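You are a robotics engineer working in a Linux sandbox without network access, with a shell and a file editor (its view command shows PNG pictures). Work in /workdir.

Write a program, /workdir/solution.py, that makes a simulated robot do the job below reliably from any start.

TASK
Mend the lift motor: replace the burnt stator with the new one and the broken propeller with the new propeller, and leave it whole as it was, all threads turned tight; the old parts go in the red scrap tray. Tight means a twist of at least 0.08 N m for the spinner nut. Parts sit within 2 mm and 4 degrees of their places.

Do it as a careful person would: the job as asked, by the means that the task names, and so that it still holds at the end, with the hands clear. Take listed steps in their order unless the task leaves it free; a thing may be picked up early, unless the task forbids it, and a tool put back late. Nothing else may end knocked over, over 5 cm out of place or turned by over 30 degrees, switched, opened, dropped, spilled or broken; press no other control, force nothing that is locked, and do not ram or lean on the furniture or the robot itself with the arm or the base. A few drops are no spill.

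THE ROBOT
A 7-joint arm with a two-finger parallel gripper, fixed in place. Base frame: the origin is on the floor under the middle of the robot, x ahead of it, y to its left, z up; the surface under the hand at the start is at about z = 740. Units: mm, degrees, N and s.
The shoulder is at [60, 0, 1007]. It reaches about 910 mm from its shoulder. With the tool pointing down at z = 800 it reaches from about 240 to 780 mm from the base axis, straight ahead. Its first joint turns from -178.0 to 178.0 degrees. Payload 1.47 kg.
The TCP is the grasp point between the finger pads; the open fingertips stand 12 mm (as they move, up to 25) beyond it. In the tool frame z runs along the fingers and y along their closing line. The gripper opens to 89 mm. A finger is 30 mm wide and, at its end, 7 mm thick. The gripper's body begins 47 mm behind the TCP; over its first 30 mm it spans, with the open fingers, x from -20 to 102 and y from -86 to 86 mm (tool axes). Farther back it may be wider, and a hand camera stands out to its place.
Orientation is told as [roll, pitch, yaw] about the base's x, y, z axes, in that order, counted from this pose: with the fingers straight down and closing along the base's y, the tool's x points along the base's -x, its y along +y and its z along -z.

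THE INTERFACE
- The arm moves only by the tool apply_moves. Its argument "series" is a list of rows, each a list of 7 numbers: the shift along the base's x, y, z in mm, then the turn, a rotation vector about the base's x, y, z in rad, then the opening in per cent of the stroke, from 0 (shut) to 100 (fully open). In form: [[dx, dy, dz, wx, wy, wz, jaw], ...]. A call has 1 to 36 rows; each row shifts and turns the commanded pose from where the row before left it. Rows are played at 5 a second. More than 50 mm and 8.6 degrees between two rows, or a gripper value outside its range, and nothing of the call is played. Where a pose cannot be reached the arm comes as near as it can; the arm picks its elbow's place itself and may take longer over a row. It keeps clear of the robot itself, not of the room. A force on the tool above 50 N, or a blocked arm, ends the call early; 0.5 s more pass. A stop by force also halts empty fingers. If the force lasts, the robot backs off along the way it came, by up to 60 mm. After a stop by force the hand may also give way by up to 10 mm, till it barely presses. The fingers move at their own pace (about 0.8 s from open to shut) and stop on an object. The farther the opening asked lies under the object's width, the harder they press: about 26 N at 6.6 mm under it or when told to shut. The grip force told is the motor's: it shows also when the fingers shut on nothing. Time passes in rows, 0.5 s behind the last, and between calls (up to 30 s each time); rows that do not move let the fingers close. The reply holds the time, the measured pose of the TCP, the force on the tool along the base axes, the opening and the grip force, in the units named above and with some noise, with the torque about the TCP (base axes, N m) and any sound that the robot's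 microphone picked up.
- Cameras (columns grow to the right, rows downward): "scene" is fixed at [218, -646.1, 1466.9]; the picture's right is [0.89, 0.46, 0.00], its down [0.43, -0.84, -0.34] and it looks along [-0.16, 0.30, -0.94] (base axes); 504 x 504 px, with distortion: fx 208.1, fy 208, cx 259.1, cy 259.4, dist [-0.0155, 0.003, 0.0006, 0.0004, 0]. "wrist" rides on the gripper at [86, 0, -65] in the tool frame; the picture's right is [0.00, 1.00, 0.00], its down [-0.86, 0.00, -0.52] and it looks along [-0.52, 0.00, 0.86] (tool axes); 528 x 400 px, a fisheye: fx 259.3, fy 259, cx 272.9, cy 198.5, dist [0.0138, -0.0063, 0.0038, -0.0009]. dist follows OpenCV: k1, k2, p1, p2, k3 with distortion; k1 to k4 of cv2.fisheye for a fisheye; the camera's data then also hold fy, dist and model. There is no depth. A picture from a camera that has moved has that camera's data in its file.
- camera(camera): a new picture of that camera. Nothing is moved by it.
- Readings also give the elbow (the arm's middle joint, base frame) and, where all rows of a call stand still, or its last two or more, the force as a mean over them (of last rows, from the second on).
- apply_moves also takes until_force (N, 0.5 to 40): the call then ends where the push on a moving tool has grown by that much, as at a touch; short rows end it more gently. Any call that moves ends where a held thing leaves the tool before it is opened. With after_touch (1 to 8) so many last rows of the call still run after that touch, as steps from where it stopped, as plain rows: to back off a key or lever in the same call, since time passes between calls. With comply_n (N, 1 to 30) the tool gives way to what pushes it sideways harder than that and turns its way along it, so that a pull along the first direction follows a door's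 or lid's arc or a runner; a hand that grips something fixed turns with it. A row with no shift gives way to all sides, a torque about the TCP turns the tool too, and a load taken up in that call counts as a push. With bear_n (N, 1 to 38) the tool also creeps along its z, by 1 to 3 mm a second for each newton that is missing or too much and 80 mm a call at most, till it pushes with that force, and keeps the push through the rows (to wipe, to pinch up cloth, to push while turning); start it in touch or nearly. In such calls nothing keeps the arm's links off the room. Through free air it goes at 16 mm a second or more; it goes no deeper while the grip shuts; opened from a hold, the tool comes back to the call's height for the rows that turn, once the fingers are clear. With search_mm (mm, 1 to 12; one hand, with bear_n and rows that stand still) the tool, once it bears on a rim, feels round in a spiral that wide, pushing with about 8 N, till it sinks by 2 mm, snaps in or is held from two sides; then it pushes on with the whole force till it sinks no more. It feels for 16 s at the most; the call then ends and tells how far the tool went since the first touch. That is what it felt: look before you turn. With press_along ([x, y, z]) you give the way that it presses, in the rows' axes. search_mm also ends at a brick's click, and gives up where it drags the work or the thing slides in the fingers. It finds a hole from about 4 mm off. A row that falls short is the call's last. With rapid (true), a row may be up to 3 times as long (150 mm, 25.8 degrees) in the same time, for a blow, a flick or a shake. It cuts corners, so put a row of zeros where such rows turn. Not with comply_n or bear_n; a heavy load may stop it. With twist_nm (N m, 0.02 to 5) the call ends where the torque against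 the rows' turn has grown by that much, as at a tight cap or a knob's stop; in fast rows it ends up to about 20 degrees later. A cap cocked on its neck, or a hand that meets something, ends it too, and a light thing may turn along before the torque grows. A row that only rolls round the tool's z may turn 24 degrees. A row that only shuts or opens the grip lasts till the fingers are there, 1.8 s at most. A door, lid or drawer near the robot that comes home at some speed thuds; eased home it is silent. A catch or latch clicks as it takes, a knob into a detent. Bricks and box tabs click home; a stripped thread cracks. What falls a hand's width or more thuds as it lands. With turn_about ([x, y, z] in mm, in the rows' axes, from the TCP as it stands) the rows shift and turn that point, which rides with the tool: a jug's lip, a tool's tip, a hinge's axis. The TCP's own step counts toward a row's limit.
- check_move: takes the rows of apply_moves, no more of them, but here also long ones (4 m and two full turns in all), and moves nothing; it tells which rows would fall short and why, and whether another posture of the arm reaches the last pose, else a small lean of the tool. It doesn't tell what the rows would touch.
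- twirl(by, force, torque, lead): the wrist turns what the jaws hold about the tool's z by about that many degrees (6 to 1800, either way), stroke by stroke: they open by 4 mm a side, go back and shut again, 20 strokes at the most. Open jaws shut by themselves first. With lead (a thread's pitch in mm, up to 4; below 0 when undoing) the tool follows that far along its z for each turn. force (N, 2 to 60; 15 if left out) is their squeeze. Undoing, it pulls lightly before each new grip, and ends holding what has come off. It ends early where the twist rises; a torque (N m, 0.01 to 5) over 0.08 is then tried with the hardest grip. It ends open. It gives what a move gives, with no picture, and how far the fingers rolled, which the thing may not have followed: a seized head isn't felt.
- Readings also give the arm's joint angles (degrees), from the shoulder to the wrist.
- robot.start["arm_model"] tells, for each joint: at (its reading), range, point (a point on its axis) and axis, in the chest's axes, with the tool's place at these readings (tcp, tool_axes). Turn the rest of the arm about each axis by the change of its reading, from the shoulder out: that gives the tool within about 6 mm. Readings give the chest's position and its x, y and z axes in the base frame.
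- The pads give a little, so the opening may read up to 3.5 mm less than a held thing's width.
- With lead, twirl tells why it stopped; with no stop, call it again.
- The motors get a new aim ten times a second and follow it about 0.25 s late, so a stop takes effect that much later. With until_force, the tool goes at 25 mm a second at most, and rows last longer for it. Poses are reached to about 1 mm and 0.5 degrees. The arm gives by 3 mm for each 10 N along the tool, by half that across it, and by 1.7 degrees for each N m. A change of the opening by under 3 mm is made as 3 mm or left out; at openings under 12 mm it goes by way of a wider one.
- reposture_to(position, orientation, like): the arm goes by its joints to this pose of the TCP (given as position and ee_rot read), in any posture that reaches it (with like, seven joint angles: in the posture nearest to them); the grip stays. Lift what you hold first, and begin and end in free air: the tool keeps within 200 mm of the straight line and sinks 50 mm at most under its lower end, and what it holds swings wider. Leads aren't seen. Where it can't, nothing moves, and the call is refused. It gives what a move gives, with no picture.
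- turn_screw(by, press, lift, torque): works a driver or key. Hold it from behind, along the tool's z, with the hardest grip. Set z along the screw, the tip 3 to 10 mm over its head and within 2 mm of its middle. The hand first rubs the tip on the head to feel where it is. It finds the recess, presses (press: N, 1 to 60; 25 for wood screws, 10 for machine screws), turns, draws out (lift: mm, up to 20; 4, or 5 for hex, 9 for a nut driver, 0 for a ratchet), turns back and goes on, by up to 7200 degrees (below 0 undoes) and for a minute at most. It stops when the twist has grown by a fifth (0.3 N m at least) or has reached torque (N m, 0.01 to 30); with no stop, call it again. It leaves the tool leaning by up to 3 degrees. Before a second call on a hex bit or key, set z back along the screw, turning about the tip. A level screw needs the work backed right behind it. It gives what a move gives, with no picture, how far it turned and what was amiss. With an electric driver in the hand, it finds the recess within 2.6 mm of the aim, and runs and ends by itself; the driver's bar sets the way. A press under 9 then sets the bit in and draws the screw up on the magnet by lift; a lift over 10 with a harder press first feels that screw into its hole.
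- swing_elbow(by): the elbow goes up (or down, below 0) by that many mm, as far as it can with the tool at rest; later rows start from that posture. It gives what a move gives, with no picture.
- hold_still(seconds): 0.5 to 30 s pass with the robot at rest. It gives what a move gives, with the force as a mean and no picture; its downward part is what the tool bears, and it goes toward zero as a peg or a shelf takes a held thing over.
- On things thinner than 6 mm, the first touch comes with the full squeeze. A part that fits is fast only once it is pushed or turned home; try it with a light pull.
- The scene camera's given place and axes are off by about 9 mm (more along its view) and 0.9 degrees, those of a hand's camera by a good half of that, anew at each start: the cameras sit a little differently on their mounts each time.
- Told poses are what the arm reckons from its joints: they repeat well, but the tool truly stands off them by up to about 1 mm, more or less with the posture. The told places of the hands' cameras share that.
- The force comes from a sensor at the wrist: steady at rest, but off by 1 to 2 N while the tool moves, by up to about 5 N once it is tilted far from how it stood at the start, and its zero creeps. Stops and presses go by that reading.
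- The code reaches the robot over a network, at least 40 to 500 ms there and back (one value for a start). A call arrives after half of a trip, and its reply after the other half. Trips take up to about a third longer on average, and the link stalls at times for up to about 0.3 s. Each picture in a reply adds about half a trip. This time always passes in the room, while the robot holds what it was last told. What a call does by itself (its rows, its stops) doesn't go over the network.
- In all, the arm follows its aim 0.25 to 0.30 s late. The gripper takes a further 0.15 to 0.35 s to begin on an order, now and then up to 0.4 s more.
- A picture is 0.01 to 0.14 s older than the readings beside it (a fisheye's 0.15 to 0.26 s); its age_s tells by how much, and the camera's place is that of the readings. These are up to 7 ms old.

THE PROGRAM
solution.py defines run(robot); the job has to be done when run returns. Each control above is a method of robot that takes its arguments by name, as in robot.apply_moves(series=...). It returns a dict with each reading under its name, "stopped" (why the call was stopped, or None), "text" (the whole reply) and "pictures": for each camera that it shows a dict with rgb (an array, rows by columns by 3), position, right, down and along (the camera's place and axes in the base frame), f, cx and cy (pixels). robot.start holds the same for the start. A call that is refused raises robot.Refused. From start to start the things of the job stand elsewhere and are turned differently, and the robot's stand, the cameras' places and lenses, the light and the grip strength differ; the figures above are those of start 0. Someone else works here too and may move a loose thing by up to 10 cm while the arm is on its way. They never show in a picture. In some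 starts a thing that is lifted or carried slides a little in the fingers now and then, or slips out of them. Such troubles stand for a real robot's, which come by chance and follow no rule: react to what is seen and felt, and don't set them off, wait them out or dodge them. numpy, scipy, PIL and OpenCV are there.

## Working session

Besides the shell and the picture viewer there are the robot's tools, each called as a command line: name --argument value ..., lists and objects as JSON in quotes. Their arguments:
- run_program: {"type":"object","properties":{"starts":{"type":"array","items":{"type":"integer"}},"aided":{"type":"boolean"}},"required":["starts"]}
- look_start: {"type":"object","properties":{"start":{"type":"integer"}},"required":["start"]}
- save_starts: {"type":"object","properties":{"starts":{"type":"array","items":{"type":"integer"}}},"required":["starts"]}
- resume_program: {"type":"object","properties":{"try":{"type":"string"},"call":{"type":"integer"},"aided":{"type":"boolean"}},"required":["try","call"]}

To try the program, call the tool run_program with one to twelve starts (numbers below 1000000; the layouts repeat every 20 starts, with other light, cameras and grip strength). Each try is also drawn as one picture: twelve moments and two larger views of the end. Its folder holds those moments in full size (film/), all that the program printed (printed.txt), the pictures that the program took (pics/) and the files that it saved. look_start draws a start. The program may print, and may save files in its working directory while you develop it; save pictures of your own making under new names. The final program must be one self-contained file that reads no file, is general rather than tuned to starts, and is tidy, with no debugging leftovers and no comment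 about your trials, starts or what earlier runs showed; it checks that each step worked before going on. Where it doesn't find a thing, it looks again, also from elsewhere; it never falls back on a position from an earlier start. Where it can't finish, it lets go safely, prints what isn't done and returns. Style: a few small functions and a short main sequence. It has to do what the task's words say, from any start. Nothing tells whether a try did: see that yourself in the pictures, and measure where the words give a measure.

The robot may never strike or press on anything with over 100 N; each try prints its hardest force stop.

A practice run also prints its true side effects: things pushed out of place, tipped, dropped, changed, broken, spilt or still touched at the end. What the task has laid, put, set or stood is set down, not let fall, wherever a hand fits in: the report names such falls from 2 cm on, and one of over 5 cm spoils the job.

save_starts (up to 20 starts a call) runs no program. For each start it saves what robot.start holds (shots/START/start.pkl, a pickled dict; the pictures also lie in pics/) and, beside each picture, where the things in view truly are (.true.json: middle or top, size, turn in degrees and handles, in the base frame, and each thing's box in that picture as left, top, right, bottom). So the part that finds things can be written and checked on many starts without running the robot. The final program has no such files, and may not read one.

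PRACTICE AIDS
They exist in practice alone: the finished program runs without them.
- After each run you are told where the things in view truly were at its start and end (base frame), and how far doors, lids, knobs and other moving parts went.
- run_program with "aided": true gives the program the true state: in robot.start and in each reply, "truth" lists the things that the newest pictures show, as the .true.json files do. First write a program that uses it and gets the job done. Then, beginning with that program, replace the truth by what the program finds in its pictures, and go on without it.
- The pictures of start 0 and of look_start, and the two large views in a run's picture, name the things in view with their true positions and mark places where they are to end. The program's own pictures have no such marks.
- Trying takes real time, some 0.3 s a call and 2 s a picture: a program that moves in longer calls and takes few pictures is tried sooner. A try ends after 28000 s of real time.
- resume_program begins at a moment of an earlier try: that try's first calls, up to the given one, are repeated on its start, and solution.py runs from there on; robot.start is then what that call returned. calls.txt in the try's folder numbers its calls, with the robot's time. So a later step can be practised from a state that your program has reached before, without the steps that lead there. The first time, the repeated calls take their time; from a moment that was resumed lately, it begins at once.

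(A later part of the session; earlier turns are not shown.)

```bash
cat > dev/v/t_sol.py <<'EOF'
from load import *
sys.path.insert(0,'dev'); import sol as S
from sol import *
np.set_printoptions(precision=1,suppress=True,linewidth=200)
D=load()
class R: pass
for s,d in D.items():
    r=R(); r.start=d[0][2]; j=Job(r); t0=time.time()
    tn=d[1][3]['spinner nut']; j.yaw=tn['yaw']+90; j.axis=np.array(tn['centre'],float); j.nut.foot=np.array([*j.axis[:2]+[3,-3],820.])
    ov=S.View(d[0][1],j.mount,j.gain); rgb=ov.colours(j.at(35,0,BOARD)+grid(125,4)); j.gain[:]=BOARD_RGB/np.median(rgb[shows(rgb,PALE_BLUE)],0); j.gain/=j.gain.mean()
    V=[S.View(x[1],j.mount,j.gain) for x in d]
    c=next(candidates(V[0],j.nut,j.at(10,10,820),40,j.in_area))
    calibrate([V[1],V[2],V[3],V[5]],j.nut,j.mount)
    print(s,'cand',(c-j.axis)[:2],'axis',(j.nut.foot-j.axis)[:2],'blade',[blade_heading(V[k],np.array([*j.nut.foot[:2],801]))-j.yaw for k in range(7)], round(time.time()-t0,1))
    for part,name,ks in ((j.stator,'new stator',(9,10)),(j.propeller,'new propeller',(7,8))):
        t=d[ks[0]][3][name]; g=np.array([*t['centre'][:2],t['foot_top_z'][0]],float); t0=time.time()
        m=[pinpoint([V[0]],part,p,j.rests(part),12,1.0) for p in candidates(V[0],part,j.at(-70,0,BOARD),340,j.in_area)]
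        t1=time.time()
        m2=[pinpoint([V[ks[0]]],part,p,j.rests(part),12,1.0) for p in candidates(V[ks[0]],part,np.array([*g[:2]+[30,20],BOARD]),125,j.in_area)]
        b=max(m2,key=lambda x:x[0])
        t2=time.time()
        sc,f,tilt=pinpoint([V[k] for k in ks],part,b[1],j.rests(part),12)
        t3=time.time()
        sc2,f2,_=pinpoint([V[ks[1]]],part,f,[(f[2],tilt)],2,0.4)
        h=(blade_heading if part.repeat==180 else tooth_heading)(V[ks[1]],f2)
        print('    ',name[4:10],t['tilt'],'ov',[round(float(x[0]),2) for x in m],max(m,key=lambda x:x[0])[1]-g,'hi',[round(float(x[0]),2) for x in m2],b[1]-g,'two',round(sc,2),f-g,tilt[:2,2]@turn(j.yaw)[:2,:2],'fine',round(sc2,2),f2-g,'head',round(wrap(h-t['yaw'],part.repeat),1),np.diff([t0,t1,t2,t3]))
EOF
python3 dev/v/t_sol.py
```

```text
0 cand [-6.9 -6. ] axis [ 0.8 -0.3] blade [np.float64(98.0), np.float64(98.5), np.float64(98.5), np.float64(101.0), np.float64(101.5), np.float64(98.5), np.float64(98.0)] 0.4
     stator 0 ov [0.74, 0.44, 0.15] [ 2.9 -1.3 -9. ] hi [0.82, 0.17, 0.1] [-1.8 -1.2  4. ] two 0.78 [-1.2 -1.6  4. ] [0. 0.] fine 0.78 [-0.8 -2.   4. ] head -14.9 [0.4 0.3 0.5]
     propel 0 ov [0.75, 0.35, 0.37] [ 11.1   5.  -21. ] hi [0.74, 0.5, 0.24] [-2.7  1.7 -8. ] two 0.73 [ 0.2 -0.4  0. ] [0. 0.] fine 0.7 [ 0.4 -0.3  0. ] head 0.5 [0.4 0.2 0.4]
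1 cand [-3.9 -6. ] axis [-0.6 -0.1] blade [np.float64(98.0), np.float64(98.5), np.float64(99.0), np.float64(102.0), np.float64(102.0), np.float64(98.5), np.float64(99.0)] 0.4
     stator 0 ov [0.67, 0.41, 0.08] [-1.5 -1.3  0. ] hi [0.69, 0.06, 0.02] [-4.  -4.1  9. ] two 0.65 [-0.6 -1.4  0. ] [0. 0.] fine 0.67 [-0.6 -1.2  0. ] head -14.8 [0.4 0.3 0.5]
     propel 0 ov [0.56, 0.44, 0.57] [ 6.2  3.5 -8. ] hi [0.75, 0.3, 0.24] [-2.2  0.7 -8. ] two 0.76 [ 0.3 -1.3  0. ] [0. 0.] fine 0.74 [ 0.3 -1.1  0. ] head 0.5 [0.3 0.2 0.4]
2 cand [-3.9 -4.5] axis [ 0.2 -0.2] blade [np.float64(99.5), np.float64(97.5), np.float64(98.0), np.float64(100.0), np.float64(101.0), np.float64(97.5), np.float64(97.0)] 0.4
     stator 19 ov [0.68, 0.32, 0.28] [ 0.6 -3.5 10. ] hi [0.74, 0.44, 0.08] [ 1.4 -3.3  9.8] two 0.74 [ 1.9 -2.7  8. ] [-0.4  0. ] fine 0.73 [ 2.  -2.5  7.9] head 2.4 [0.4 0.3 0.5]
     propel 0 ov [0.63, 0.37, 0.27] [ 2.1  0.  -8. ] hi [0.74, 0.33, 0.24] [ -3.1   3.2 -12. ] two 0.73 [ 0.6 -0.3  0. ] [0. 0.] fine 0.71 [ 0.6 -0.2  0. ] head 0.0 [0.3 0.3 0.3]
3 cand [6.6 0. ] axis [0.3 0.3] blade [np.float64(98.0), np.float64(98.0), np.float64(98.0), np.float64(101.0), np.float64(101.5), np.float64(97.5), np.float64(97.0)] 0.4
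     stator 24 ov [0.36, 0.4, 0.15] [-265.4 -124.3   41. ] hi [0.53, 0.1, 0.05] [-3.1 -2.3 12.4] two 0.53 [-0.6 -0.9  9. ] [0.  0.4] fine 0.58 [-0.  -0.7  8.7] head -10.1 [0.4 0.3 0.5]
     propel 0 ov [0.76, 0.37, 0.29] [ 5.1  3.1 -8. ] hi [0.76, 0.45, 0.46] [-2.   3.3 -8. ] two 0.76 [0.6 0.5 0. ] [0. 0.] fine 0.75 [0.6 0.6 0. ] head 0.0 [0.3 0.2 0.4]
4 cand [-8. -2.] axis [ 0.2 -0.9] blade [np.float64(98.0), np.float64(98.0), np.float64(98.5), np.float64(100.5), np.float64(98.5), np.float64(98.0), np.float64(97.5)] 0.4
     stator 0 ov [0.77, 0.46, 0.09] [-1.5 -0.5  0. ] hi [0.84, 0.09, 0.09] [ 0.3 -2.   4. ] two 0.82 [ 0.2 -0.7  0. ] [0. 0.] fine 0.83 [ 0.3 -1.   0. ] head 14.1 [0.4 0.3 0.5]
     propel 0 ov [0.65, 0.27, 0.28] [  3.9  13.1 -21. ] hi [0.73, 0.22, 0.17] [-4.3 -1.2 -8. ] two 0.7 [-0.1 -0.9  0. ] [0. 0.] fine 0.73 [ 0.3 -1.   0. ] head 0.0 [0.3 0.2 0.3]
7 cand [2.1 7.5] axis [-1.2 -0.8] blade [np.float64(100.0), np.float64(98.0), np.float64(98.5), np.float64(100.5), np.float64(100.5), np.float64(98.0), np.float64(97.5)] 0.4
     stator 0 ov [0.64, 0.53, 0.11] [-0.1  0.5 -9. ] hi [0.81, 0.14, 0.08] [-3.4 -2.4  4. ] two 0.79 [-2.5 -1.6  0. ] [0. 0.] fine 0.8 [-2.6 -1.9  0. ] head 14.4 [0.4 0.3 0.6]
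     propel 0 ov [0.72, 0.4, 0.32] [  7.5   5.7 -21. ] hi [0.77, 0.36, 0.45] [ -5.2   2.9 -12. ] two 0.77 [-1. -1.  0.] [0. 0.] fine 0.77 [-0.9 -0.9  0. ] head 0.5 [0.3 0.2 0.4]
8 cand [ 2.1 -6. ] axis [ 0.1 -0.5] blade [np.float64(97.5), np.float64(97.5), np.float64(98.0), np.float64(100.5), np.float64(100.0), np.float64(97.5), np.float64(97.0)] 0.4
     stator 0 ov [0.76, 0.37, 0.11] [-0.2 -0.4  0. ] hi [0.77, 0.21, 0.17] [-2.  -1.6  4. ] two 0.75 [-0.9 -0.5  0. ] [0. 0.] fine 0.75 [-1.1 -0.5  0. ] head 14.7 [0.6 0.4 0.7]
     propel 0 ov [0.75, 0.47, 0.43] [  6.2   2.7 -12. ] hi [0.73, 0.21, 0.42] [-2.3  2.1 -8. ] two 0.77 [-1.2  0.   0. ] [0. 0.] fine 0.77 [-1.2  0.   0. ] head 0.0 [0.4 0.3 0.5]
11 cand [2.1 0. ] axis [0.2 1.2] blade [np.float64(99.5), np.float64(98.0), np.float64(98.5), np.float64(101.0), np.float64(101.0), np.float64(98.0), np.float64(98.0)] 0.5
     stator 21 ov [0.43, 0.36, 0.12] [-4.2 -1.  12.8] hi [0.68, 0.06, 0.22] [-1.6 -0.5 11.5] two 0.55 [-1.5 -0.5 10. ] [0.  0.4] fine 0.59 [-2.6 -1.8 10.6] head -12.7 [0.6 0.3 0.5]
     propel 0 ov [0.59, 0.32, 0.18] [  7.2  10.4 -12.1] hi [0.7, 0.3, 0.26] [-4.4  3.  -8. ] two 0.66 [-1.   0.6  0. ] [0. 0.] fine 0.7 [-0.4  0.8  0. ] head 0.5 [0.4 0.2 0.3]
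13 cand [0.6 0. ] axis [ 0.3 -0.8] blade [np.float64(98.5), np.float64(98.5), np.float64(98.5), np.float64(100.5), np.float64(99.5), np.float64(98.0), np.float64(98.0)] 0.4
     stator 0 ov [0.7, 0.33, 0.06] [-1.3 -2.1  0. ] hi [0.72, 0.1, 0.14] [ 0.  -0.6  0. ] two 0.71 [-0.4 -1.   0. ] [0. 0.] fine 0.74 [-0.8 -1.5  0. ] head 14.5 [0.4 0.3 0.7]
     propel 0 ov [0.28, 0.5, 0.36] [ 1.3  1.7 -8. ] hi [0.75, 0.25, 0.18] [-3.1  2.  -8. ] two 0.72 [-1.4  0.6  0. ] [0. 0.] fine 0.77 [-1.1  1.   0. ] head 0.5 [0.5 0.3 0.4]
14 cand [ 1. -2.] axis [0.  0.5] blade [np.float64(98.5), np.float64(98.0), np.float64(98.0), np.float64(95.0), np.float64(101.0), np.float64(98.0), np.float64(97.5)] 0.4
     stator 0 ov [0.61, 0.41, 0.1] [ 3.5  5.  -9. ] hi [0.79, 0.11, 0.06] [-0.4 -2.2  4. ] two 0.78 [-0.3 -0.6  0. ] [0. 0.] fine 0.77 [-0.2 -0.6  0. ] head 14.1 [0.4 0.4 0.7]
     propel 0 ov [0.38, 0.61, 0.32] [  4.2  13.2 -21. ] hi [0.77, 0.39, 0.22] [-3.4  0.3 -8. ] two 0.75 [0.2 0.4 0. ] [0. 0.] fine 0.71 [0.3 0.6 0. ] head 0.0 [0.4 0.3 0.5]
15 cand [2.1 0. ] axis [ 0.3 -0.5] blade [np.float64(98.0), np.float64(98.5), np.float64(98.5), np.float64(102.0), np.float64(101.5), np.float64(98.5), np.float64(98.0)] 0.5
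     stator 20 ov [0.68, 0.47, 0.08] [ 3.7 -3.5 11.4] hi [0.72, 0.26, 0.18] [ 2.1 -3.2 12. ] two 0.72 [ 2.4 -2.8 10. ] [-0.4  0. ] fine 0.73 [ 2.3 -2.8  9.9] head 6.7 [0.5 0.4 0.7]
     propel 0 ov [0.57, 0.19, 0.32] [ 4.2  2.3 -8. ] hi [0.77, 0.37, 0.26] [-2.3  2.6 -8. ] two 0.78 [-0.9  0.5  0. ] [0. 0.] fine 0.78 [-0.9  0.4  0. ] head 0.5 [0.4 0.3 0.4]
19 cand [  3.6 -10.5] axis [ 0.7 -0.6] blade [np.float64(99.0), np.float64(98.0), np.float64(98.0), np.float64(100.5), np.float64(101.0), np.float64(97.5), np.float64(97.0)] 0.5
     stator 0 ov [0.8, 0.43, 0.07] [-10.7  -3.3  18. ] hi [0.79, 0.13, 0.11] [-1.7 -1.2  4. ] two 0.76 [-0.5 -0.   0. ] [0. 0.] fine 0.76 [-0.5  0.   0. ] head 14.9 [0.5 0.4 0.7]
     propel 0 ov [0.55, 0.26, 0.29] [  7.5   8.2 -12.2] hi [0.72, 0.32, 0.26] [ 0.8 -1.1  0. ] two 0.67 [ 0.9 -0.2  0. ] [0. 0.] fine 0.72 [1.  0.4 0. ] head 0.0 [0.4 0.3 0.4]
```

```bash
cd /workdir && wc -l dev/sol.py && cat dev/sol.py
```

```text
770 dev/sol.py
"""Mends the lift motor: strips it, scraps the old stator and propeller, rebuilds it with the new ones.

Lengths are in mm and angles in degrees. Places on the board are (u, v) from the motor's
axis: u points away from the robot, v away from the scrap tray.
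"""
from dataclasses import dataclass

import cv2
import numpy as np
from scipy.optimize import least_squares
from scipy.spatial.transform import Rotation as Rot

# Heights of what a part can rest on.
TABLE = 740.0
BOARD = TABLE + 9
TRAY_FLOOR, TRAY_RIM = BOARD + 4, BOARD + 24
PEG, BLOCK, POST = BOARD + 12, BOARD + 18, BOARD + 44

# Rectangles as (u from, u to, v from, v to).
BOARD_SIZE, BLOCK_SIZE, TRAY_SIZE = (-95, 165, -275, 275), (-42, 42, -55, 55), (-122, 122, -57, 57)
WORK_AREA = (-330, 185, -335, 335)

# Colours as ranges of hue, saturation and value.
RED = (-15, 14), (0.5, 1), (0.12, 9)
COPPER = (12, 31), (0.44, 1), (0.2, 9)
GOLD = (30, 62), (0.45, 1), (0.2, 9)
BEIGE = (25, 55), (0.18, 0.45), (0.15, 9)
PALE_BLUE = (185, 235), (0.1, 0.5), (0.25, 9)
DEEP_BLUE = (180, 235), (0.48, 1), (0.15, 9)
WHITE = (0, 360), (0, 0.22), (0.3, 9)
BLACK = (0, 360), (0, 1), (0, 0.27)
BOARD_RGB = np.array([118.0, 143.0, 170.0])

SHOULDER = np.array([60.0, 0.0, 1007.0])
FINGER = 25.0  # from the TCP to the tips of the nearly shut fingers
GIVE = np.array([0.15, 0.15, 0.3])  # mm per N
STROKE, THREAD_PITCH, THREAD_TURNS = 300.0, 1.0, 6.3
UPRIGHT = np.eye(3)
TRIES = 6


class Setback(Exception):
    """A step did not work out."""


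@dataclass(eq=False)
class Part:
    name: str
    width: float
    height: float
    seat: float  # height of its foot on the motor
    hold: float  # height of the fingertips over its foot
    face: float  # height of the plane in which it is looked for
    outlines: list  # each a stack of discs (radius, height)
    colour: tuple
    band: tuple  # radii between which the colour shows
    repeat: float = 0.0  # it looks the same after this turn; 0 for any
    foot: np.ndarray = None
    tilt: np.ndarray = None
    heading: float = 0.0
    fitted: bool = False


def make_parts():
    """The nut, collar and bell, the broken and new propellers, the burnt and new stators."""
    dome = [[(10.3, 0), (10.3, 12), (9.3, 16), (7.2, 20), (4, 23.5), (0.5, 25)]]
    hub = [[(3, 11)], [(11, 11)]]
    core = [[(6.9, 14)], [(9.1, 14)], [(19.7, 14)]]
    return [
        Part('spinner nut', 20.4, 25, BOARD + 71, 2, 11, dome, RED, (0, 9)),
        Part('collar', 22, 8, BOARD + 63, 1.8, 8, [[(3.1, 8)], [(11, 8)], [(11, 0), (11, 8)]], DEEP_BLUE, (4, 10)),
        Part('bell', 48, 52, BOARD + 27, 6, 25, [[(20, 25)], [(24, 25)], [(24, 0), (24, 25)]], GOLD, (20, 24)),
        Part('broken propeller', 22, 11, BOARD + 52, 1.8, 11, hub, BEIGE, (4, 10), 180),
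        Part('new propeller', 22, 11, BOARD + 52, 1.8, 11, hub, WHITE, (4, 10), 180),
        Part('burnt stator', 40, 14, BOARD + 29, 1.5, 14, core, BLACK, (10, 18)),
        Part('new stator', 40, 14, BOARD + 29, 1.5, 14, core, COPPER, (10, 17), 30),
    ]


# ---------------------------------------------------------------- geometry

def turn(yaw):
    return Rot.from_euler('z', yaw, degrees=True).as_matrix()


def attitude(pose):
    return Rot.from_euler('xyz', pose[3:], degrees=True)


def wrap(angle, period=360.0):
    return (angle + period / 2) % period - period / 2


def bearing(place):
    return np.degrees(np.arctan2(place[1] - SHOULDER[1], place[0] - SHOULDER[0]))


def raised(pose, by):
    return pose + by * np.eye(len(pose))[2]


def inside(u, v, box):
    return (u > box[0]) & (u < box[1]) & (v > box[2]) & (v < box[3])


def border(box):
    corners = np.array([[box[0], box[2]], [box[1], box[2]], [box[1], box[3]], [box[0], box[3]]], float)
    return np.vstack([np.linspace(a, b, 70) for a, b in zip(corners, np.roll(corners, 1, 0))])


def hand_pose(place, yaw):
    """Fingertips at a place, pointing down, and leaning outward as far as the reach needs."""
    wrist = max(place[2], 850) + 272 - SHOULDER[2]
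    short = np.linalg.norm(place[:2] - SHOULDER[:2]) - 76 - np.sqrt(640 ** 2 - wrist ** 2)
    lean, way = max(short, 0) / 4.7, np.radians(bearing(place) - yaw)
    yaw = bearing(place) + (yaw - bearing(place)) % 360
    return np.array([*place, lean * np.sin(way), -lean * np.cos(way), yaw])


# ---------------------------------------------------------------- seeing

class View:
    """A picture of the hand's camera. `mount` corrects its told place and axes, `gain` its colours."""

    def __init__(self, picture, mount, gain):
        self.told, self.mount = picture, mount
        self.rgb = np.float32(picture['rgb'] * gain)
        self.axes = np.array([picture[name] for name in ('right', 'down', 'along')])

    @property
    def eye(self):
        return self.told['position'] + self.mount[:3] @ self.axes

    def pixels(self, points):
        q = (points - self.eye) @ (Rot.from_rotvec(self.mount[3:]).as_matrix() @ self.axes).T
        r = np.hypot(q[..., 0], q[..., 1]) + 1e-9
        angle = np.arctan2(r, q[..., 2])
        scale = angle * np.polyval([*self.told['dist'][::-1], 1], angle ** 2) / r
        return q[..., :2] * scale[..., None] * [self.told['f'], self.told['fy']] + [self.told['cx'], self.told['cy']]

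    def colours(self, points):
        return cv2.remap(self.rgb, np.float32(self.pixels(points)), None, cv2.INTER_LINEAR)


def grid(half, cell):
    n = int(half / cell)
    y, x = np.mgrid[-n:n + 1, -n:n + 1] * cell
    return np.stack([x, y, 0 * x], -1)


def shows(rgb, colour):
    hue, sat, value = cv2.split(cv2.cvtColor(rgb / 255, cv2.COLOR_RGB2HSV))
    (h0, h1), (s0, s1), (v0, v1) = colour
    return ((hue - h0) % 360 <= h1 - h0) & (sat >= s0) & (sat <= s1) & (value >= v0) & (value <= v1)


def correlate(field, kernel):
    return cv2.filter2D(np.float32(field), -1, np.float32(kernel), borderType=cv2.BORDER_CONSTANT)


def edge_field(rgb, cell):
    """Edges as complex numbers: twice the normal's angle, and a size that nears 1 where they are clear."""
    gy, gx = np.gradient(cv2.GaussianBlur(np.log(rgb + 25), (0, 0), max(0.6, 0.5 / cell)), axis=(0, 1))
    field = ((gx + 1j * gy) ** 2).sum(-1) / min(cell, 1.0) ** 2
    return field / (abs(field) + 0.06 ** 2)


def outline_kernel(part, eye, cell):
    """The edge field that a part's outlines make in the plane of its face, seen from `eye`."""
    x, y, _ = np.moveaxis(grid(part.width / 2 + 16, cell), -1, 0)
    kernel = 0
    for discs in part.outlines:
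        depth = -np.inf
        for radius, height in np.unique(np.linspace(discs, discs[1:] + discs[-1:], 6).reshape(-1, 2), axis=0):
            k = eye[2] / (eye[2] + part.face - height)
            depth = np.maximum(depth, radius * k - np.hypot(x - eye[0] * (1 - k), y - eye[1] * (1 - k)))
        gy, gx = np.gradient(depth / cell)
        weight = np.exp(-0.5 * (depth / max(0.6, 0.7 * cell)) ** 2)
        kernel = kernel + weight / weight.sum() * (gx + 1j * gy) ** 2
    return kernel / len(part.outlines)


def likeness(view, part, foot, tilt, half, cell):
    """Maps of how well a part's outlines and colour match at the places round `foot`."""
    margin = grid(part.width / 2 + 16, cell)
    n = len(margin) // 2
    face = foot + tilt[:, 2] * part.face
    rgb = view.colours(face + grid((int(half / cell) + n + 0.5) * cell, cell) @ tilt.T)
    field, kernel = edge_field(rgb, cell), outline_kernel(part, (view.eye - face) @ tilt, cell)
    outline = correlate(field.real, kernel.real) + correlate(field.imag, kernel.imag)
    r = np.linalg.norm(margin, axis=-1)
    band, around = (r >= part.band[0]) & (r <= part.band[1]), abs(r - part.width / 2 - 11) < 4
    colour = correlate(shows(rgb, part.colour), band / band.sum() - around / around.sum())
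    return np.array([outline[n:-n, n:-n], colour[n:-n, n:-n]])


def pinpoint(views, part, guess, rests, half, cell=0.5):
    """The best match near a guess among the rests (height, tilt): its score, foot and tilt."""
    found = []
    for height, tilt in rests:
        foot = np.array([*guess[:2], height])
        outline, colour = np.mean([likeness(view, part, foot, tilt, half, cell) for view in views], 0)
        score = outline + np.minimum(colour, 0.2) - 0.2
        j, i = np.add(np.unravel_index(score[1:-1, 1:-1].argmax(), score[1:-1, 1:-1].shape), 1)
        finer = [(a - c) / 2 / min(a - 2 * b + c, -1e-6) for a, b, c in (score[j, i - 1:i + 2], score[j - 1:j + 2, i])]
        shift = grid(half, cell)[j, i] + cell * np.clip([*finer, 0], -1, 1)
        found.append((score[j, i], foot + tilt @ shift, tilt))
    return max(found, key=lambda match: match[0])


def candidates(view, part, centre, half, allowed):
    """The likeliest few places of a part in a wide square."""
    places = centre + grid(half, 1.5)
    score = likeness(view, part, centre, UPRIGHT, half, 1.5).sum(0) * allowed(places)
    for _ in range(3):
        place = places.reshape(-1, 3)[score.argmax()]
        score[np.linalg.norm(places - place, axis=-1) < 25] = 0
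        yield place


def find_patches(view, centre, half, cell, yaws, patches):
    """Fits a pattern of coloured rectangles: the share of it that matches, its origin and its yaw."""
    places = centre + grid(half, cell)
    rgb = view.colours(places)
    seen = ~shows(rgb, BLACK)
    votes = [seen * (2.0 * shows(rgb, colour) - 1) for colour, _ in patches]
    pattern = grid(np.abs([box for _, box in patches]).max() * 1.25, cell)
    found = []
    for yaw in yaws:
        u, v, _ = np.moveaxis(pattern @ turn(yaw), -1, 0)
        masks = [inside(u, v, box) for _, box in patches]
        score = sum(map(correlate, votes, masks)) / np.sum(masks)
        found.append((score.max(), places[score > score.max() - 0.002].mean(0), yaw))
    return max(found, key=lambda match: match[0])


def blade_heading(view, foot):
    """The way in which a propeller's blade points; the whole blade, if one is broken."""
    field = edge_field(view.colours(raised(foot, 5.5) + grid(105, 0.7)), 0.7)
    r = np.r_[-68:-24:2, 24:96:2]
    side = np.interp(abs(r), [14, 48, 72, 93, 102], [6, 12, 10.5, 7, 2])
    ways = np.exp(1j * np.radians(np.arange(0, 360, 0.5)))[:, None]
    at = np.r_[r + 1j * side, r - 1j * side] * ways / 0.7 + len(field) // 2 * (1 + 1j)
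    score = -(field[np.rint(at.imag).astype(int), np.rint(at.real).astype(int)] / ways ** 2).real.mean(1)
    return 0.5 * sum(np.roll(score, k) for k in range(-3, 4)).argmax()


def tooth_heading(view, foot):
    """The way in which one of the twelve slots of a stator points."""
    places = grid(17, 0.4)
    spot = places[..., 0] + 1j * places[..., 1]
    dark = -view.colours(raised(foot, 14) + places).sum(-1)[(abs(spot) > 10) & (abs(spot) < 17)]
    spot = spot[(abs(spot) > 10) & (abs(spot) < 17)]
    return np.degrees(np.angle(((dark - dark.mean()) * (spot / abs(spot)) ** 12).sum())) / 12


def calibrate(views, nut, mount):
    """Fits the camera's mount and the nut's place to views of the nut from several sides."""
    for half in (16, 3, 2):
        matches = [pinpoint([view], nut, nut.foot, [(nut.seat, UPRIGHT)], half, 0.4) for view in views]
        seen = [view.pixels(raised(match[1], nut.face)) for view, match in zip(views, matches)]

        def misfit(x):
            mount[:], nut.foot = x[2:], np.array([*x[:2], nut.seat])
            off = [view.pixels(raised(nut.foot, nut.face)) - pixel for view, pixel in zip(views, seen)]
            return np.r_[np.ravel(off) / 0.5, x[2:5] / 4, x[5:] / np.radians(0.4)]

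        rest = misfit(least_squares(misfit, np.r_[nut.foot[:2], mount], x_scale='jac').x)
    if min(match[0] for match in matches) < 0.45 or abs(rest[:-6]).max() > 3:
        raise Setback('the views of the spinner nut do not agree')


# ---------------------------------------------------------------- moving

class Arm:
    """Moves the point between the fingertips. A pose is (x, y, z, roll, pitch, yaw)."""

    def __init__(self, robot):
        self.robot, self.now, self.gap = robot, robot.start, robot.start['finger_gap']

    @property
    def pose(self):
        pose = np.array([*self.now['position'], *self.now['ee_rot']], float)
        pose[:3] += attitude(pose).apply([0, 0, -FINGER])
        rough = 180 + bearing(pose) - self.now['joint angles'][6]
        pose[5] = rough + wrap(pose[5] - rough)
        return pose

    def rows(self, poses, step=45.0):
        """Rows that lead through the poses, from where the hand would stand if nothing pushed it."""
        here = self.pose - [*GIVE * self.now.get('mean force', self.now['contact_force']), 0, 0, 0]
        path = [here]
        for there in poses:
            way = there - path[-1]
            count = max(np.linalg.norm(way[:3]) / step, abs(way[3:]).sum() / 8, 1)
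            path += list(np.linspace(path[-1], there, int(np.ceil(count)) + 1)[1:])
        tcp = [pose[:3] + attitude(pose).apply([0, 0, FINGER]) for pose in path]
        return [[*tcp[k + 1] - tcp[k], *(attitude(path[k + 1]) * attitude(path[k]).inv()).as_rotvec(), self.gap]
                for k in range(len(path) - 1)]

    def still(self, count=1):
        return [[0, 0, 0, 0, 0, 0, self.gap]] * count

    def jaws(self, gap):
        self.gap = gap
        return self.still()

    def spin(self, angle, rise=0.0, step=23.9):
        count = int(abs(angle) / step) + 1
        return [[0, 0, rise / count, 0, 0, np.radians(angle) / count, self.gap]] * count

    def play(self, rows, **how):
        """Plays rows; tells whether they ended at the touch or twist asked for."""
        series = [[*map(float, row[:6]), min(100.0, float(row[6]) / 0.889)] for row in rows]
        for first in range(0, len(series), 36):
            self.now = self.robot.apply_moves(series=series[first:first + 36], **how)
            stopped = self.now['stopped']
            if stopped and (not how or 'left' in stopped):
                raise Setback(stopped)
            if stopped:
                return True
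        return False

    def move(self, *poses, step=45.0, rest=0):
        self.play(self.rows(poses, step) + self.still(rest))

    def feel(self, pose, force=3.0, step=2.5):
        """Goes gently toward a pose; tells whether something stopped the hand on the way."""
        return self.play(self.rows([pose], step), until_force=force)

    def trim(self, pose):
        """Works off what the joints fell short of a pose, sideways."""
        for _ in range(3):
            if np.linalg.norm((pose - self.pose)[:2]) > 0.35:
                self.move(np.array([*pose[:2], *self.pose[2:]]))

    def unwind(self, pose):
        """Goes to a pose by the joints, into a posture with the elbow up and room to roll both ways."""
        self.now = self.robot.reposture_to(
            position=list(map(float, pose[:3] + attitude(pose).apply([0, 0, FINGER]))),
            orientation=list(map(float, wrap(pose[3:]))),
            like=[float(bearing(pose)), 20, 0, 85, 0, 75, float(180 + bearing(pose) - pose[5])])


# ---------------------------------------------------------------- the job
< truncated lines 348-453 >
....nut, self.collar, self.broken, self.bell, self.burnt):
            part.foot, part.tilt, part.fitted = self.at(0, 0, part.seat), UPRIGHT, True
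        self.broken.heading = self.wanted_heading = blade_heading(views[1], self.broken.foot)
        for part in (self.stator, self.propeller):
            self.search(part, overview, self.at(-70, 0, BOARD), 340)

    def rests(self, part):
        """The heights and tilts at which a part may lie."""
        level = [TABLE, BOARD, TRAY_FLOOR, BLOCK, part.seat] + [PEG] * (part is self.propeller)
        slanted = [turn(way) @ Rot.from_euler('y', 21, degrees=True).as_matrix() @ turn(-way) for way in range(0, 360, 45)]
        return [(height, UPRIGHT) for height in level] + [(TABLE + 7, self.tilted(tilt)) for tilt in slanted]

    def tilted(self, tilt):
        return turn(self.yaw) @ tilt @ turn(-self.yaw)

    def search(self, part, view, centre, half):
        """Looks for a part in a wide square of one view, and notes its place if it is there."""
        others = [other.foot for other in self.lying() if other is not part]

        def allowed(places):
            return self.in_area(places)

        matches = [pinpoint([view], part, place, self.rests(part), 12, 1.0)
                   for place in candidates(view, part, np.array([*centre[:2], BOARD]), half, allowed)]
        score, foot, tilt = max(matches, key=lambda match: match[0])
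        if score > 0.35:
            part.foot, part.tilt = foot, tilt
        return score > 0.35

    def survey(self, part):
        """Looks for a part from high above, from one side after another."""
        for v, yaw in ((30, 180), (150, 90), (-130, 270), (0, 90), (0, 270)):
            self.travel(hand_pose(self.at(-40, v, TABLE + 250), self.yaw + yaw), rest=1)
            if self.search(part, self.look(), self.at(-70, 0, BOARD), 340):
                return
        raise Setback(f'the {part.name} is nowhere in sight')

    def locate(self, part, yaws):
        """Finds a loose part exactly, by two views from above it."""
        for attempt in range(3):
            if attempt or part.foot is None:
                self.survey(part)
            yaw = self.roomy_yaw(part, yaws)
            self.travel(hand_pose(np.array([*part.foot[:2], self.clear_height() + 45]), yaw), rest=1)
            views = [self.look()]
            if not self.search(part, views[0], part.foot, 125):
                continue
            self.travel(hand_pose(raised(part.foot, part.height + 18), self.roomy_yaw(part, yaws)), rest=1)
            views.append(self.look())
            score, foot, tilt = pinpoint(views, part, part.foot, self.rests(part), 12)
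            if score > 0.4:
                _, part.foot, part.tilt = pinpoint(views[1:], part, foot, [(foot[2], tilt)], 2, 0.4)
                if part.repeat:
                    part.heading = (blade_heading if part.repeat == 180 else tooth_heading)(views[1], part.foot)
                return
        raise Setback(f'the {part.name} cannot be made out')

    def seen_at(self, part, foot, within):
        """Whether a new picture shows a part upright at a place."""
        score, found, _ = pinpoint([self.look()], part, foot, [(foot[2], UPRIGHT)], 8)
        return score > 0.3 and np.linalg.norm(found - foot) < within

    def find_tray(self):
        for u, height in ((-20, 870), (-40, 960)):
            self.travel(hand_pose(self.at(u, -205, height), self.yaw + 270), rest=1)
            share, *tray = find_patches(self.look(), self.tray[0], 280, 2.5, self.tray[1] + np.arange(-40, 41, 2), [(RED, TRAY_SIZE)])
            if share > 0.4:
                self.tray = tray
                return
        raise Setback('the scrap tray is not in sight')

    # ---- taking and putting

    def check_grip(self, part):
        if abs(self.arm.now['finger_gap'] - part.width) > 3:
            raise Setback(f'the {part.name} is not in the fingers')

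    def grasp(self, part, yaw):
        arm, pose = self.arm, hand_pose(raised(part.foot, part.hold), yaw)
        arm.gap = part.width + 14
        self.travel(raised(pose, min(part.height, 28) + 6))
        if arm.feel(pose, 4, 5) and arm.pose[2] > pose[2] + 5:
            raise Setback(f'the fingers met something over the {part.name}')
        arm.trim(pose)
        before = arm.pose
        arm.play(arm.jaws(0))
        self.check_grip(part)
        self.note_grip(part, before)

    def note_grip(self, part, pose):
        self.held, part.fitted = part, False
        self.grip = attitude(pose).inv().apply(part.foot - pose[:3]) * [1, 0, 1]
        self.grip_pitch, self.grip_turn = pose[4], part.heading - pose[5]

    def lift(self):
        """Draws the held part straight up, off whatever it sits on."""
        arm, start = self.arm, self.arm.pose
        slow = arm.rows([raised(start, 8)], 2)
        rise = max(self.clear_height() - start[2] - 8, 10)
        count = int(rise / 12) + 1
        arm.play(slow + [[0, 0, rise / count, 0, 0, 0, arm.gap]] * count)
        self.check_grip(self.held)

    def take(self, part, yaws):
        """Takes a part from the motor or from wherever it lies, with the first yaw that suits."""
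        if self.held is part:
            return
        if not part.fitted:
            self.arm.gap = max(part.width + 14, 60)
            self.locate(part, yaws)
        if part.repeat == 180:
            yaws = sorted(part.heading + np.array([0, 180]), key=lambda yaw: abs(wrap(yaw - yaws[0])))
        elif part.tilt[2, 2] < 0.99:
            yaws = np.degrees(np.arctan2(*part.tilt[1::-1, 2])) + np.array([0, 180, 15, -15, 165, 195])
        self.grasp(part, yaws[0] if part.fitted else self.roomy_yaw(part, yaws))
        self.lift()

    def holding_pose(self, foot, yaw):
        """The pose that puts the held part's foot at a place, as level as it was when taken."""
        pose = hand_pose(foot, yaw)
        if not pose[3:5].any():
            pose[4] = self.grip_pitch
        pose[:3] -= attitude(pose).apply(self.grip)
        return pose

    def release(self, foot, play=12):
        """Lets go of the held part, which rests at `foot`, and rises clear of it."""
        arm, part, pose = self.arm, self.held, self.arm.pose
        part.foot, part.tilt, part.heading = foot, UPRIGHT, pose[5] + self.grip_turn
        self.held = None
        arm.play(arm.jaws(part.width + play) + arm.rows([raised(pose, part.height + 16)], 20) + arm.still())

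    def lay(self, foot, yaw, play=12):
        """Sets the held part down by touch."""
        arm, pose = self.arm, self.holding_pose(foot, yaw)
        self.travel(raised(pose, 12))
        self.check_grip(self.held)
        if not arm.feel(raised(pose, -8)) or arm.pose[2] > pose[2] + 9:
            raise Setback(f'the {self.held.name} found no rest')
        self.release(np.array([*(arm.pose[:3] + attitude(arm.pose).apply(self.grip))[:2], foot[2]]), play)

    def park(self):
        self.lay(self.free_spot(), self.yaw + 270)

    def usual_yaws(self, part):
        first = {self.stator: 90, self.propeller: 180}.get(part, 270)
        return self.yaw + first + np.array(sorted(range(-180, 180, 15), key=abs))

    def insert(self, part, yaw):
        """Lowers the held part onto the post or shaft; tells how far over its seat it came to rest."""
        arm, pose = self.arm, self.holding_pose(self.at(0, 0, part.seat), yaw)
        entry = (self.bell.seat + self.bell.height if self.bell.fitted else POST) - part.seat
        self.travel(raised(pose, entry + 10), rest=1)
        self.check_grip(part)
        if not self.seen_at(part, arm.pose[:3] + attitude(arm.pose).apply(self.grip), 2):
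            raise Setback(f'the {part.name} has moved in the fingers')
        arm.move(raised(pose, entry + 3))
        arm.trim(pose)
        arm.feel(raised(pose, -3), 4)
        if arm.pose[2] - pose[2] > entry / 2:
            arm.play(arm.still(5), bear_n=8, search_mm=4, press_along=[0, 0, -1])
        if arm.pose[2] - pose[2] > 4:
            raise Setback(f'the {part.name} does not go on')

    def snap_bell(self):
        """Presses on the shaft with the shut fingers till the bell snaps onto the post."""
        arm, pose = self.arm, hand_pose(self.at(0, 0, self.bell.seat + self.bell.height), self.yaw + 270)
        arm.move(raised(pose, 8))
        arm.play(arm.jaws(0))
        if not arm.feel(raised(pose, -4)):
            raise Setback('the shaft is not where it should be')
        for force in (23, 30, 37):
            arm.play(arm.still(8), bear_n=force, comply_n=1)
            if 'snap' in arm.now['text']:
                break
        arm.play([[0, 0, 15, 0, 0, 0, 0]] * 3)

    # ---- the nut

    def regrip_nut(self, height, yaw):
        """Rows that let go of the nut, roll the hand back and take hold again."""
        arm, pose = self.arm, self.arm.pose
        rows = arm.jaws(30) + arm.spin(yaw - pose[5])
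        return rows + arm.rows([np.array([*self.at(0, 0, height + self.nut.hold), *pose[3:]])]) + arm.still() + arm.jaws(0)

    def nut_is_free(self):
        """Pulls too lightly to draw the bell off its post."""
        return not self.arm.feel(raised(self.arm.pose, 3.5), 1.6, 0.5)

    def unscrew(self):
        arm, nut = self.arm, self.nut
        yaw, rise = bearing(self.axis) + 180 - STROKE / 2, THREAD_PITCH * STROKE / 360
        arm.gap = 34
        arm.move(hand_pose(raised(nut.foot, nut.hold), arm.pose[5]))
        for stroke in range(12):
            arm.play(self.regrip_nut(nut.foot[2], yaw) + arm.spin(STROKE, rise) + arm.still(2))
            self.check_grip(nut)
            nut.foot = self.at(0, 0, min(nut.foot[2] + rise, nut.seat + THREAD_TURNS * THREAD_PITCH))
            pose = arm.pose
            if (stroke + 1) * STROKE > THREAD_TURNS * 360 and self.nut_is_free():
                self.note_grip(nut, pose)
                return self.lift()
        raise Setback('the spinner nut does not come off')

    def start_nut(self):
        """Sets the held nut on the shaft and turns it till the thread has taken it."""
        arm, nut = self.arm, self.nut
        entry = self.at(0, 0, nut.seat + THREAD_TURNS * THREAD_PITCH)
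        pose = self.holding_pose(entry, bearing(self.axis) + 180 + STROKE / 2)
        self.travel(raised(pose, 12), rest=1)
        self.check_grip(nut)
        if not self.seen_at(nut, arm.pose[:3] + attitude(arm.pose).apply(self.grip), 2):
            raise Setback('the spinner nut has moved in the fingers')
        arm.move(raised(pose, 4))
        arm.trim(pose)
        arm.feel(raised(pose, -5), 2, 1.5)
        arm.play(arm.still(2) + arm.spin(-STROKE) + arm.still(2), bear_n=3)
        if self.nut_is_free():
            raise Setback('the thread did not take the spinner nut')
        self.held, nut.fitted, nut.foot = None, True, raised(entry, -THREAD_PITCH * STROKE / 360)

    def tighten(self):
        arm, nut = self.arm, self.nut
        yaw, sink = bearing(self.axis) + 180 + STROKE / 2, THREAD_PITCH * STROKE / 360
        stiff = False
        for _ in range(14):
            arm.play(self.regrip_nut(nut.foot[2], yaw))
            self.check_grip(nut)
            if stiff and arm.play(arm.spin(-90, step=3), twist_nm=0.17):
                break
            stiff = not stiff and arm.play(arm.spin(-STROKE, -sink) + arm.still(2), twist_nm=0.1)
            nut.foot = self.at(0, 0, max(nut.seat, nut.foot[2] - sink * (yaw - arm.pose[5]) / STROKE))
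        else:
            raise Setback('the spinner nut does not get tight')
        arm.play(arm.jaws(50) + arm.rows([raised(arm.pose, 35)], 20) + arm.still())
        if not self.seen_at(nut, self.at(0, 0, nut.seat), 1.5):
            raise Setback('the spinner nut is not down on its seat')

    # ---- the steps

    def put_aside(self, part):
        if part is self.nut and part.fitted:
            self.unscrew()
        self.take(part, self.usual_yaws(part))
        self.park()

    def scrap(self, part):
        self.take(part, self.usual_yaws(part))
        self.find_tray()
        centre, yaw = self.tray
        place, yaw = ((-30, 15), yaw + 180) if part is self.broken else ((-55, -25), yaw + 270)
        self.lay(np.array([*(centre + turn(self.tray[1]) @ [*place, 0])[:2], TRAY_FLOOR]), yaw, 9)

    def fit(self, part):
        self.take(part, self.usual_yaws(part))
        if part.tilt[2, 2] < 0.99:
            self.park()
            self.take(part, self.usual_yaws(self.bell))
        yaw = self.yaw + 270
        if part.repeat:
            yaw += wrap((self.wanted_heading if part is self.propeller else self.yaw) - self.grip_turn - yaw, part.repeat)
        self.insert(part, yaw)
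        self.release(self.at(0, 0, part.seat), 14)
        part.fitted = self.seen_at(part, part.foot, 2.5)
        if not part.fitted:
            raise Setback(f'the {part.name} is not on its seat')

    def screw_on(self):
        if not self.nut.fitted:
            self.take(self.nut, self.usual_yaws(self.nut))
            self.start_nut()
        self.tighten()

    def recover(self):
        """After a setback: sets down what is still held, and leaves the open hand in free air."""
        arm = self.arm
        if self.held and abs(arm.now['finger_gap'] - self.held.width) < 6:
            self.lift()
            return self.park()
        if self.held:
            self.held.foot, self.held = np.array([*arm.pose[:2], BOARD]), None
        arm.play(arm.jaws(max(arm.gap, arm.now['finger_gap'] + 10)) + arm.rows([raised(arm.pose, 40)], 20))

    def persist(self, step, *args):
        """Tries a step till it works; tells whether it did."""
        for _ in range(TRIES):
            try:
                step(*args)
                return True
            except (Setback, self.arm.robot.Refused) as setback:
                print('Setback:', setback)
            for _ in range(3):
                try:
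                    self.recover()
                    break
                except (Setback, self.arm.robot.Refused) as setback:
                    print('Setback:', setback)
        return False


def run(robot):
    job = Job(robot)
    steps = [
        ('find the motor', job.find_motor),
        ('take off the spinner nut', job.put_aside, job.nut),
        ('take off the collar', job.put_aside, job.collar),
        ('scrap the broken propeller', job.scrap, job.broken),
        ('take off the bell', job.put_aside, job.bell),
        ('scrap the burnt stator', job.scrap, job.burnt),
        ('fit the new stator', job.fit, job.stator),
        ('fit the bell', job.fit, job.bell),
        ('snap the bell home', job.snap_bell),
        ('fit the new propeller', job.fit, job.propeller),
        ('fit the collar', job.fit, job.collar),
        ('screw the spinner nut tight', job.screw_on),
    ]
    while steps and job.persist(*steps[0][1:]):
        steps.pop(0)
    job.arm.move(raised(job.arm.pose, 80))
    print('Not done: ' + '; '.join(step[0] for step in steps) if steps else 'The motor is mended.')
```

```bash
cd /workdir && cat dev/v/t_sol.py dev/v/load.py && ls dev dev/v runs | head -120
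```

```text
from load import *
sys.path.insert(0,'dev'); import sol as S
from sol import *
np.set_printoptions(precision=1,suppress=True,linewidth=200)
D=load()
class R: pass
for s,d in D.items():
    r=R(); r.start=d[0][2]; j=Job(r); t0=time.time()
    tn=d[1][3]['spinner nut']; j.yaw=tn['yaw']+90; j.axis=np.array(tn['centre'],float); j.nut.foot=np.array([*j.axis[:2]+[3,-3],820.])
    ov=S.View(d[0][1],j.mount,j.gain); rgb=ov.colours(j.at(35,0,BOARD)+grid(125,4)); j.gain[:]=BOARD_RGB/np.median(rgb[shows(rgb,PALE_BLUE)],0); j.gain/=j.gain.mean()
    V=[S.View(x[1],j.mount,j.gain) for x in d]
    c=next(candidates(V[0],j.nut,j.at(10,10,820),40,j.in_area))
    calibrate([V[1],V[2],V[3],V[5]],j.nut,j.mount)
    print(s,'cand',(c-j.axis)[:2],'axis',(j.nut.foot-j.axis)[:2],'blade',[blade_heading(V[k],np.array([*j.nut.foot[:2],801]))-j.yaw for k in range(7)], round(time.time()-t0,1))
    for part,name,ks in ((j.stator,'new stator',(9,10)),(j.propeller,'new propeller',(7,8))):
        t=d[ks[0]][3][name]; g=np.array([*t['centre'][:2],t['foot_top_z'][0]],float); t0=time.time()
        m=[pinpoint([V[0]],part,p,j.rests(part),12,1.0) for p in candidates(V[0],part,j.at(-70,0,BOARD),340,j.in_area)]
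        t1=time.time()
        m2=[pinpoint([V[ks[0]]],part,p,j.rests(part),12,1.0) for p in candidates(V[ks[0]],part,np.array([*g[:2]+[30,20],BOARD]),125,j.in_area)]
        b=max(m2,key=lambda x:x[0])
        t2=time.time()
        sc,f,tilt=pinpoint([V[k] for k in ks],part,b[1],j.rests(part),12)
        t3=time.time()
        sc2,f2,_=pinpoint([V[ks[1]]],part,f,[(f[2],tilt)],2,0.4)
        h=(blade_heading if part.repeat==180 else tooth_heading)(V[ks[1]],f2)
        print('    ',name[4:10],t['tilt'],'ov',[round(float(x[0]),2) for x in m],max(m,key=lambda x:x[0])[1]-g,'hi',[round(float(x[0]),2) for x in m2],b[1]-g,'two',round(sc,2),f-g,tilt[:2,2]@turn(j.yaw)[:2,:2],'fine',round(sc2,2),f2-g,'head',round(wrap(h-t['yaw'],part.repeat),1),np.diff([t0,t1,t2,t3]))
import sys, pickle, glob, re, time
sys.path.insert(0,'/workdir/dev/v')
from cam import *
def load(pat='runs/019_start*/data.pkl'):
    D={}
    for f in sorted(glob.glob(pat), key=lambda f:int(re.search(r'start(\d+)',f)[1])):
        D[int(re.search(r'start(\d+)',f)[1])]=pickle.load(open(f,'rb'))
    return D
def sheet(L,cols,name,sc=1):
    L=[np.clip(x,0,255).astype(np.uint8) for x in L]
    L=[np.dstack([x]*3) if x.ndim==2 else x for x in L]
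    while len(L)%cols: L.append(np.zeros_like(L[0]))
    im=np.vstack([np.hstack(L[i:i+cols]) for i in range(0,len(L),cols)])[:,:,::-1]
    cv2.imwrite(name,cv2.resize(im,None,fx=sc,fy=sc,interpolation=cv2.INTER_CUBIC if sc>=1 else cv2.INTER_AREA))
dev:
base.py
e1.py
e10.py
e11.py
e12.py
e13.py
e14.py
e2.py
e3.py
e4.py
e5.py
e6.py
e7.py
e8.py
e9.py
overview.py
sheet.py
sol.py
v

dev/v:
arm.py
cam.py
collect.py
det.py
load.py
mounts.pkl
t_board.py
t_cal.py
t_cal2.py
t_col.py
t_plan.py
t_sol.py

runs:
002_start1
003_start6
004_start6
005_start6
006_start6
007_start6
008_start6
009_start6
010_start6
011_start6
012_start6
013_start6
014_start6
015_start6
016_start6
017_start6
018_start0
018_start1
018_start2
018_start3
019_start0
019_start1
019_start11
019_start13
019_start14
019_start15
019_start19
019_start2
019_start3
019_start4
019_start7
019_start8
```

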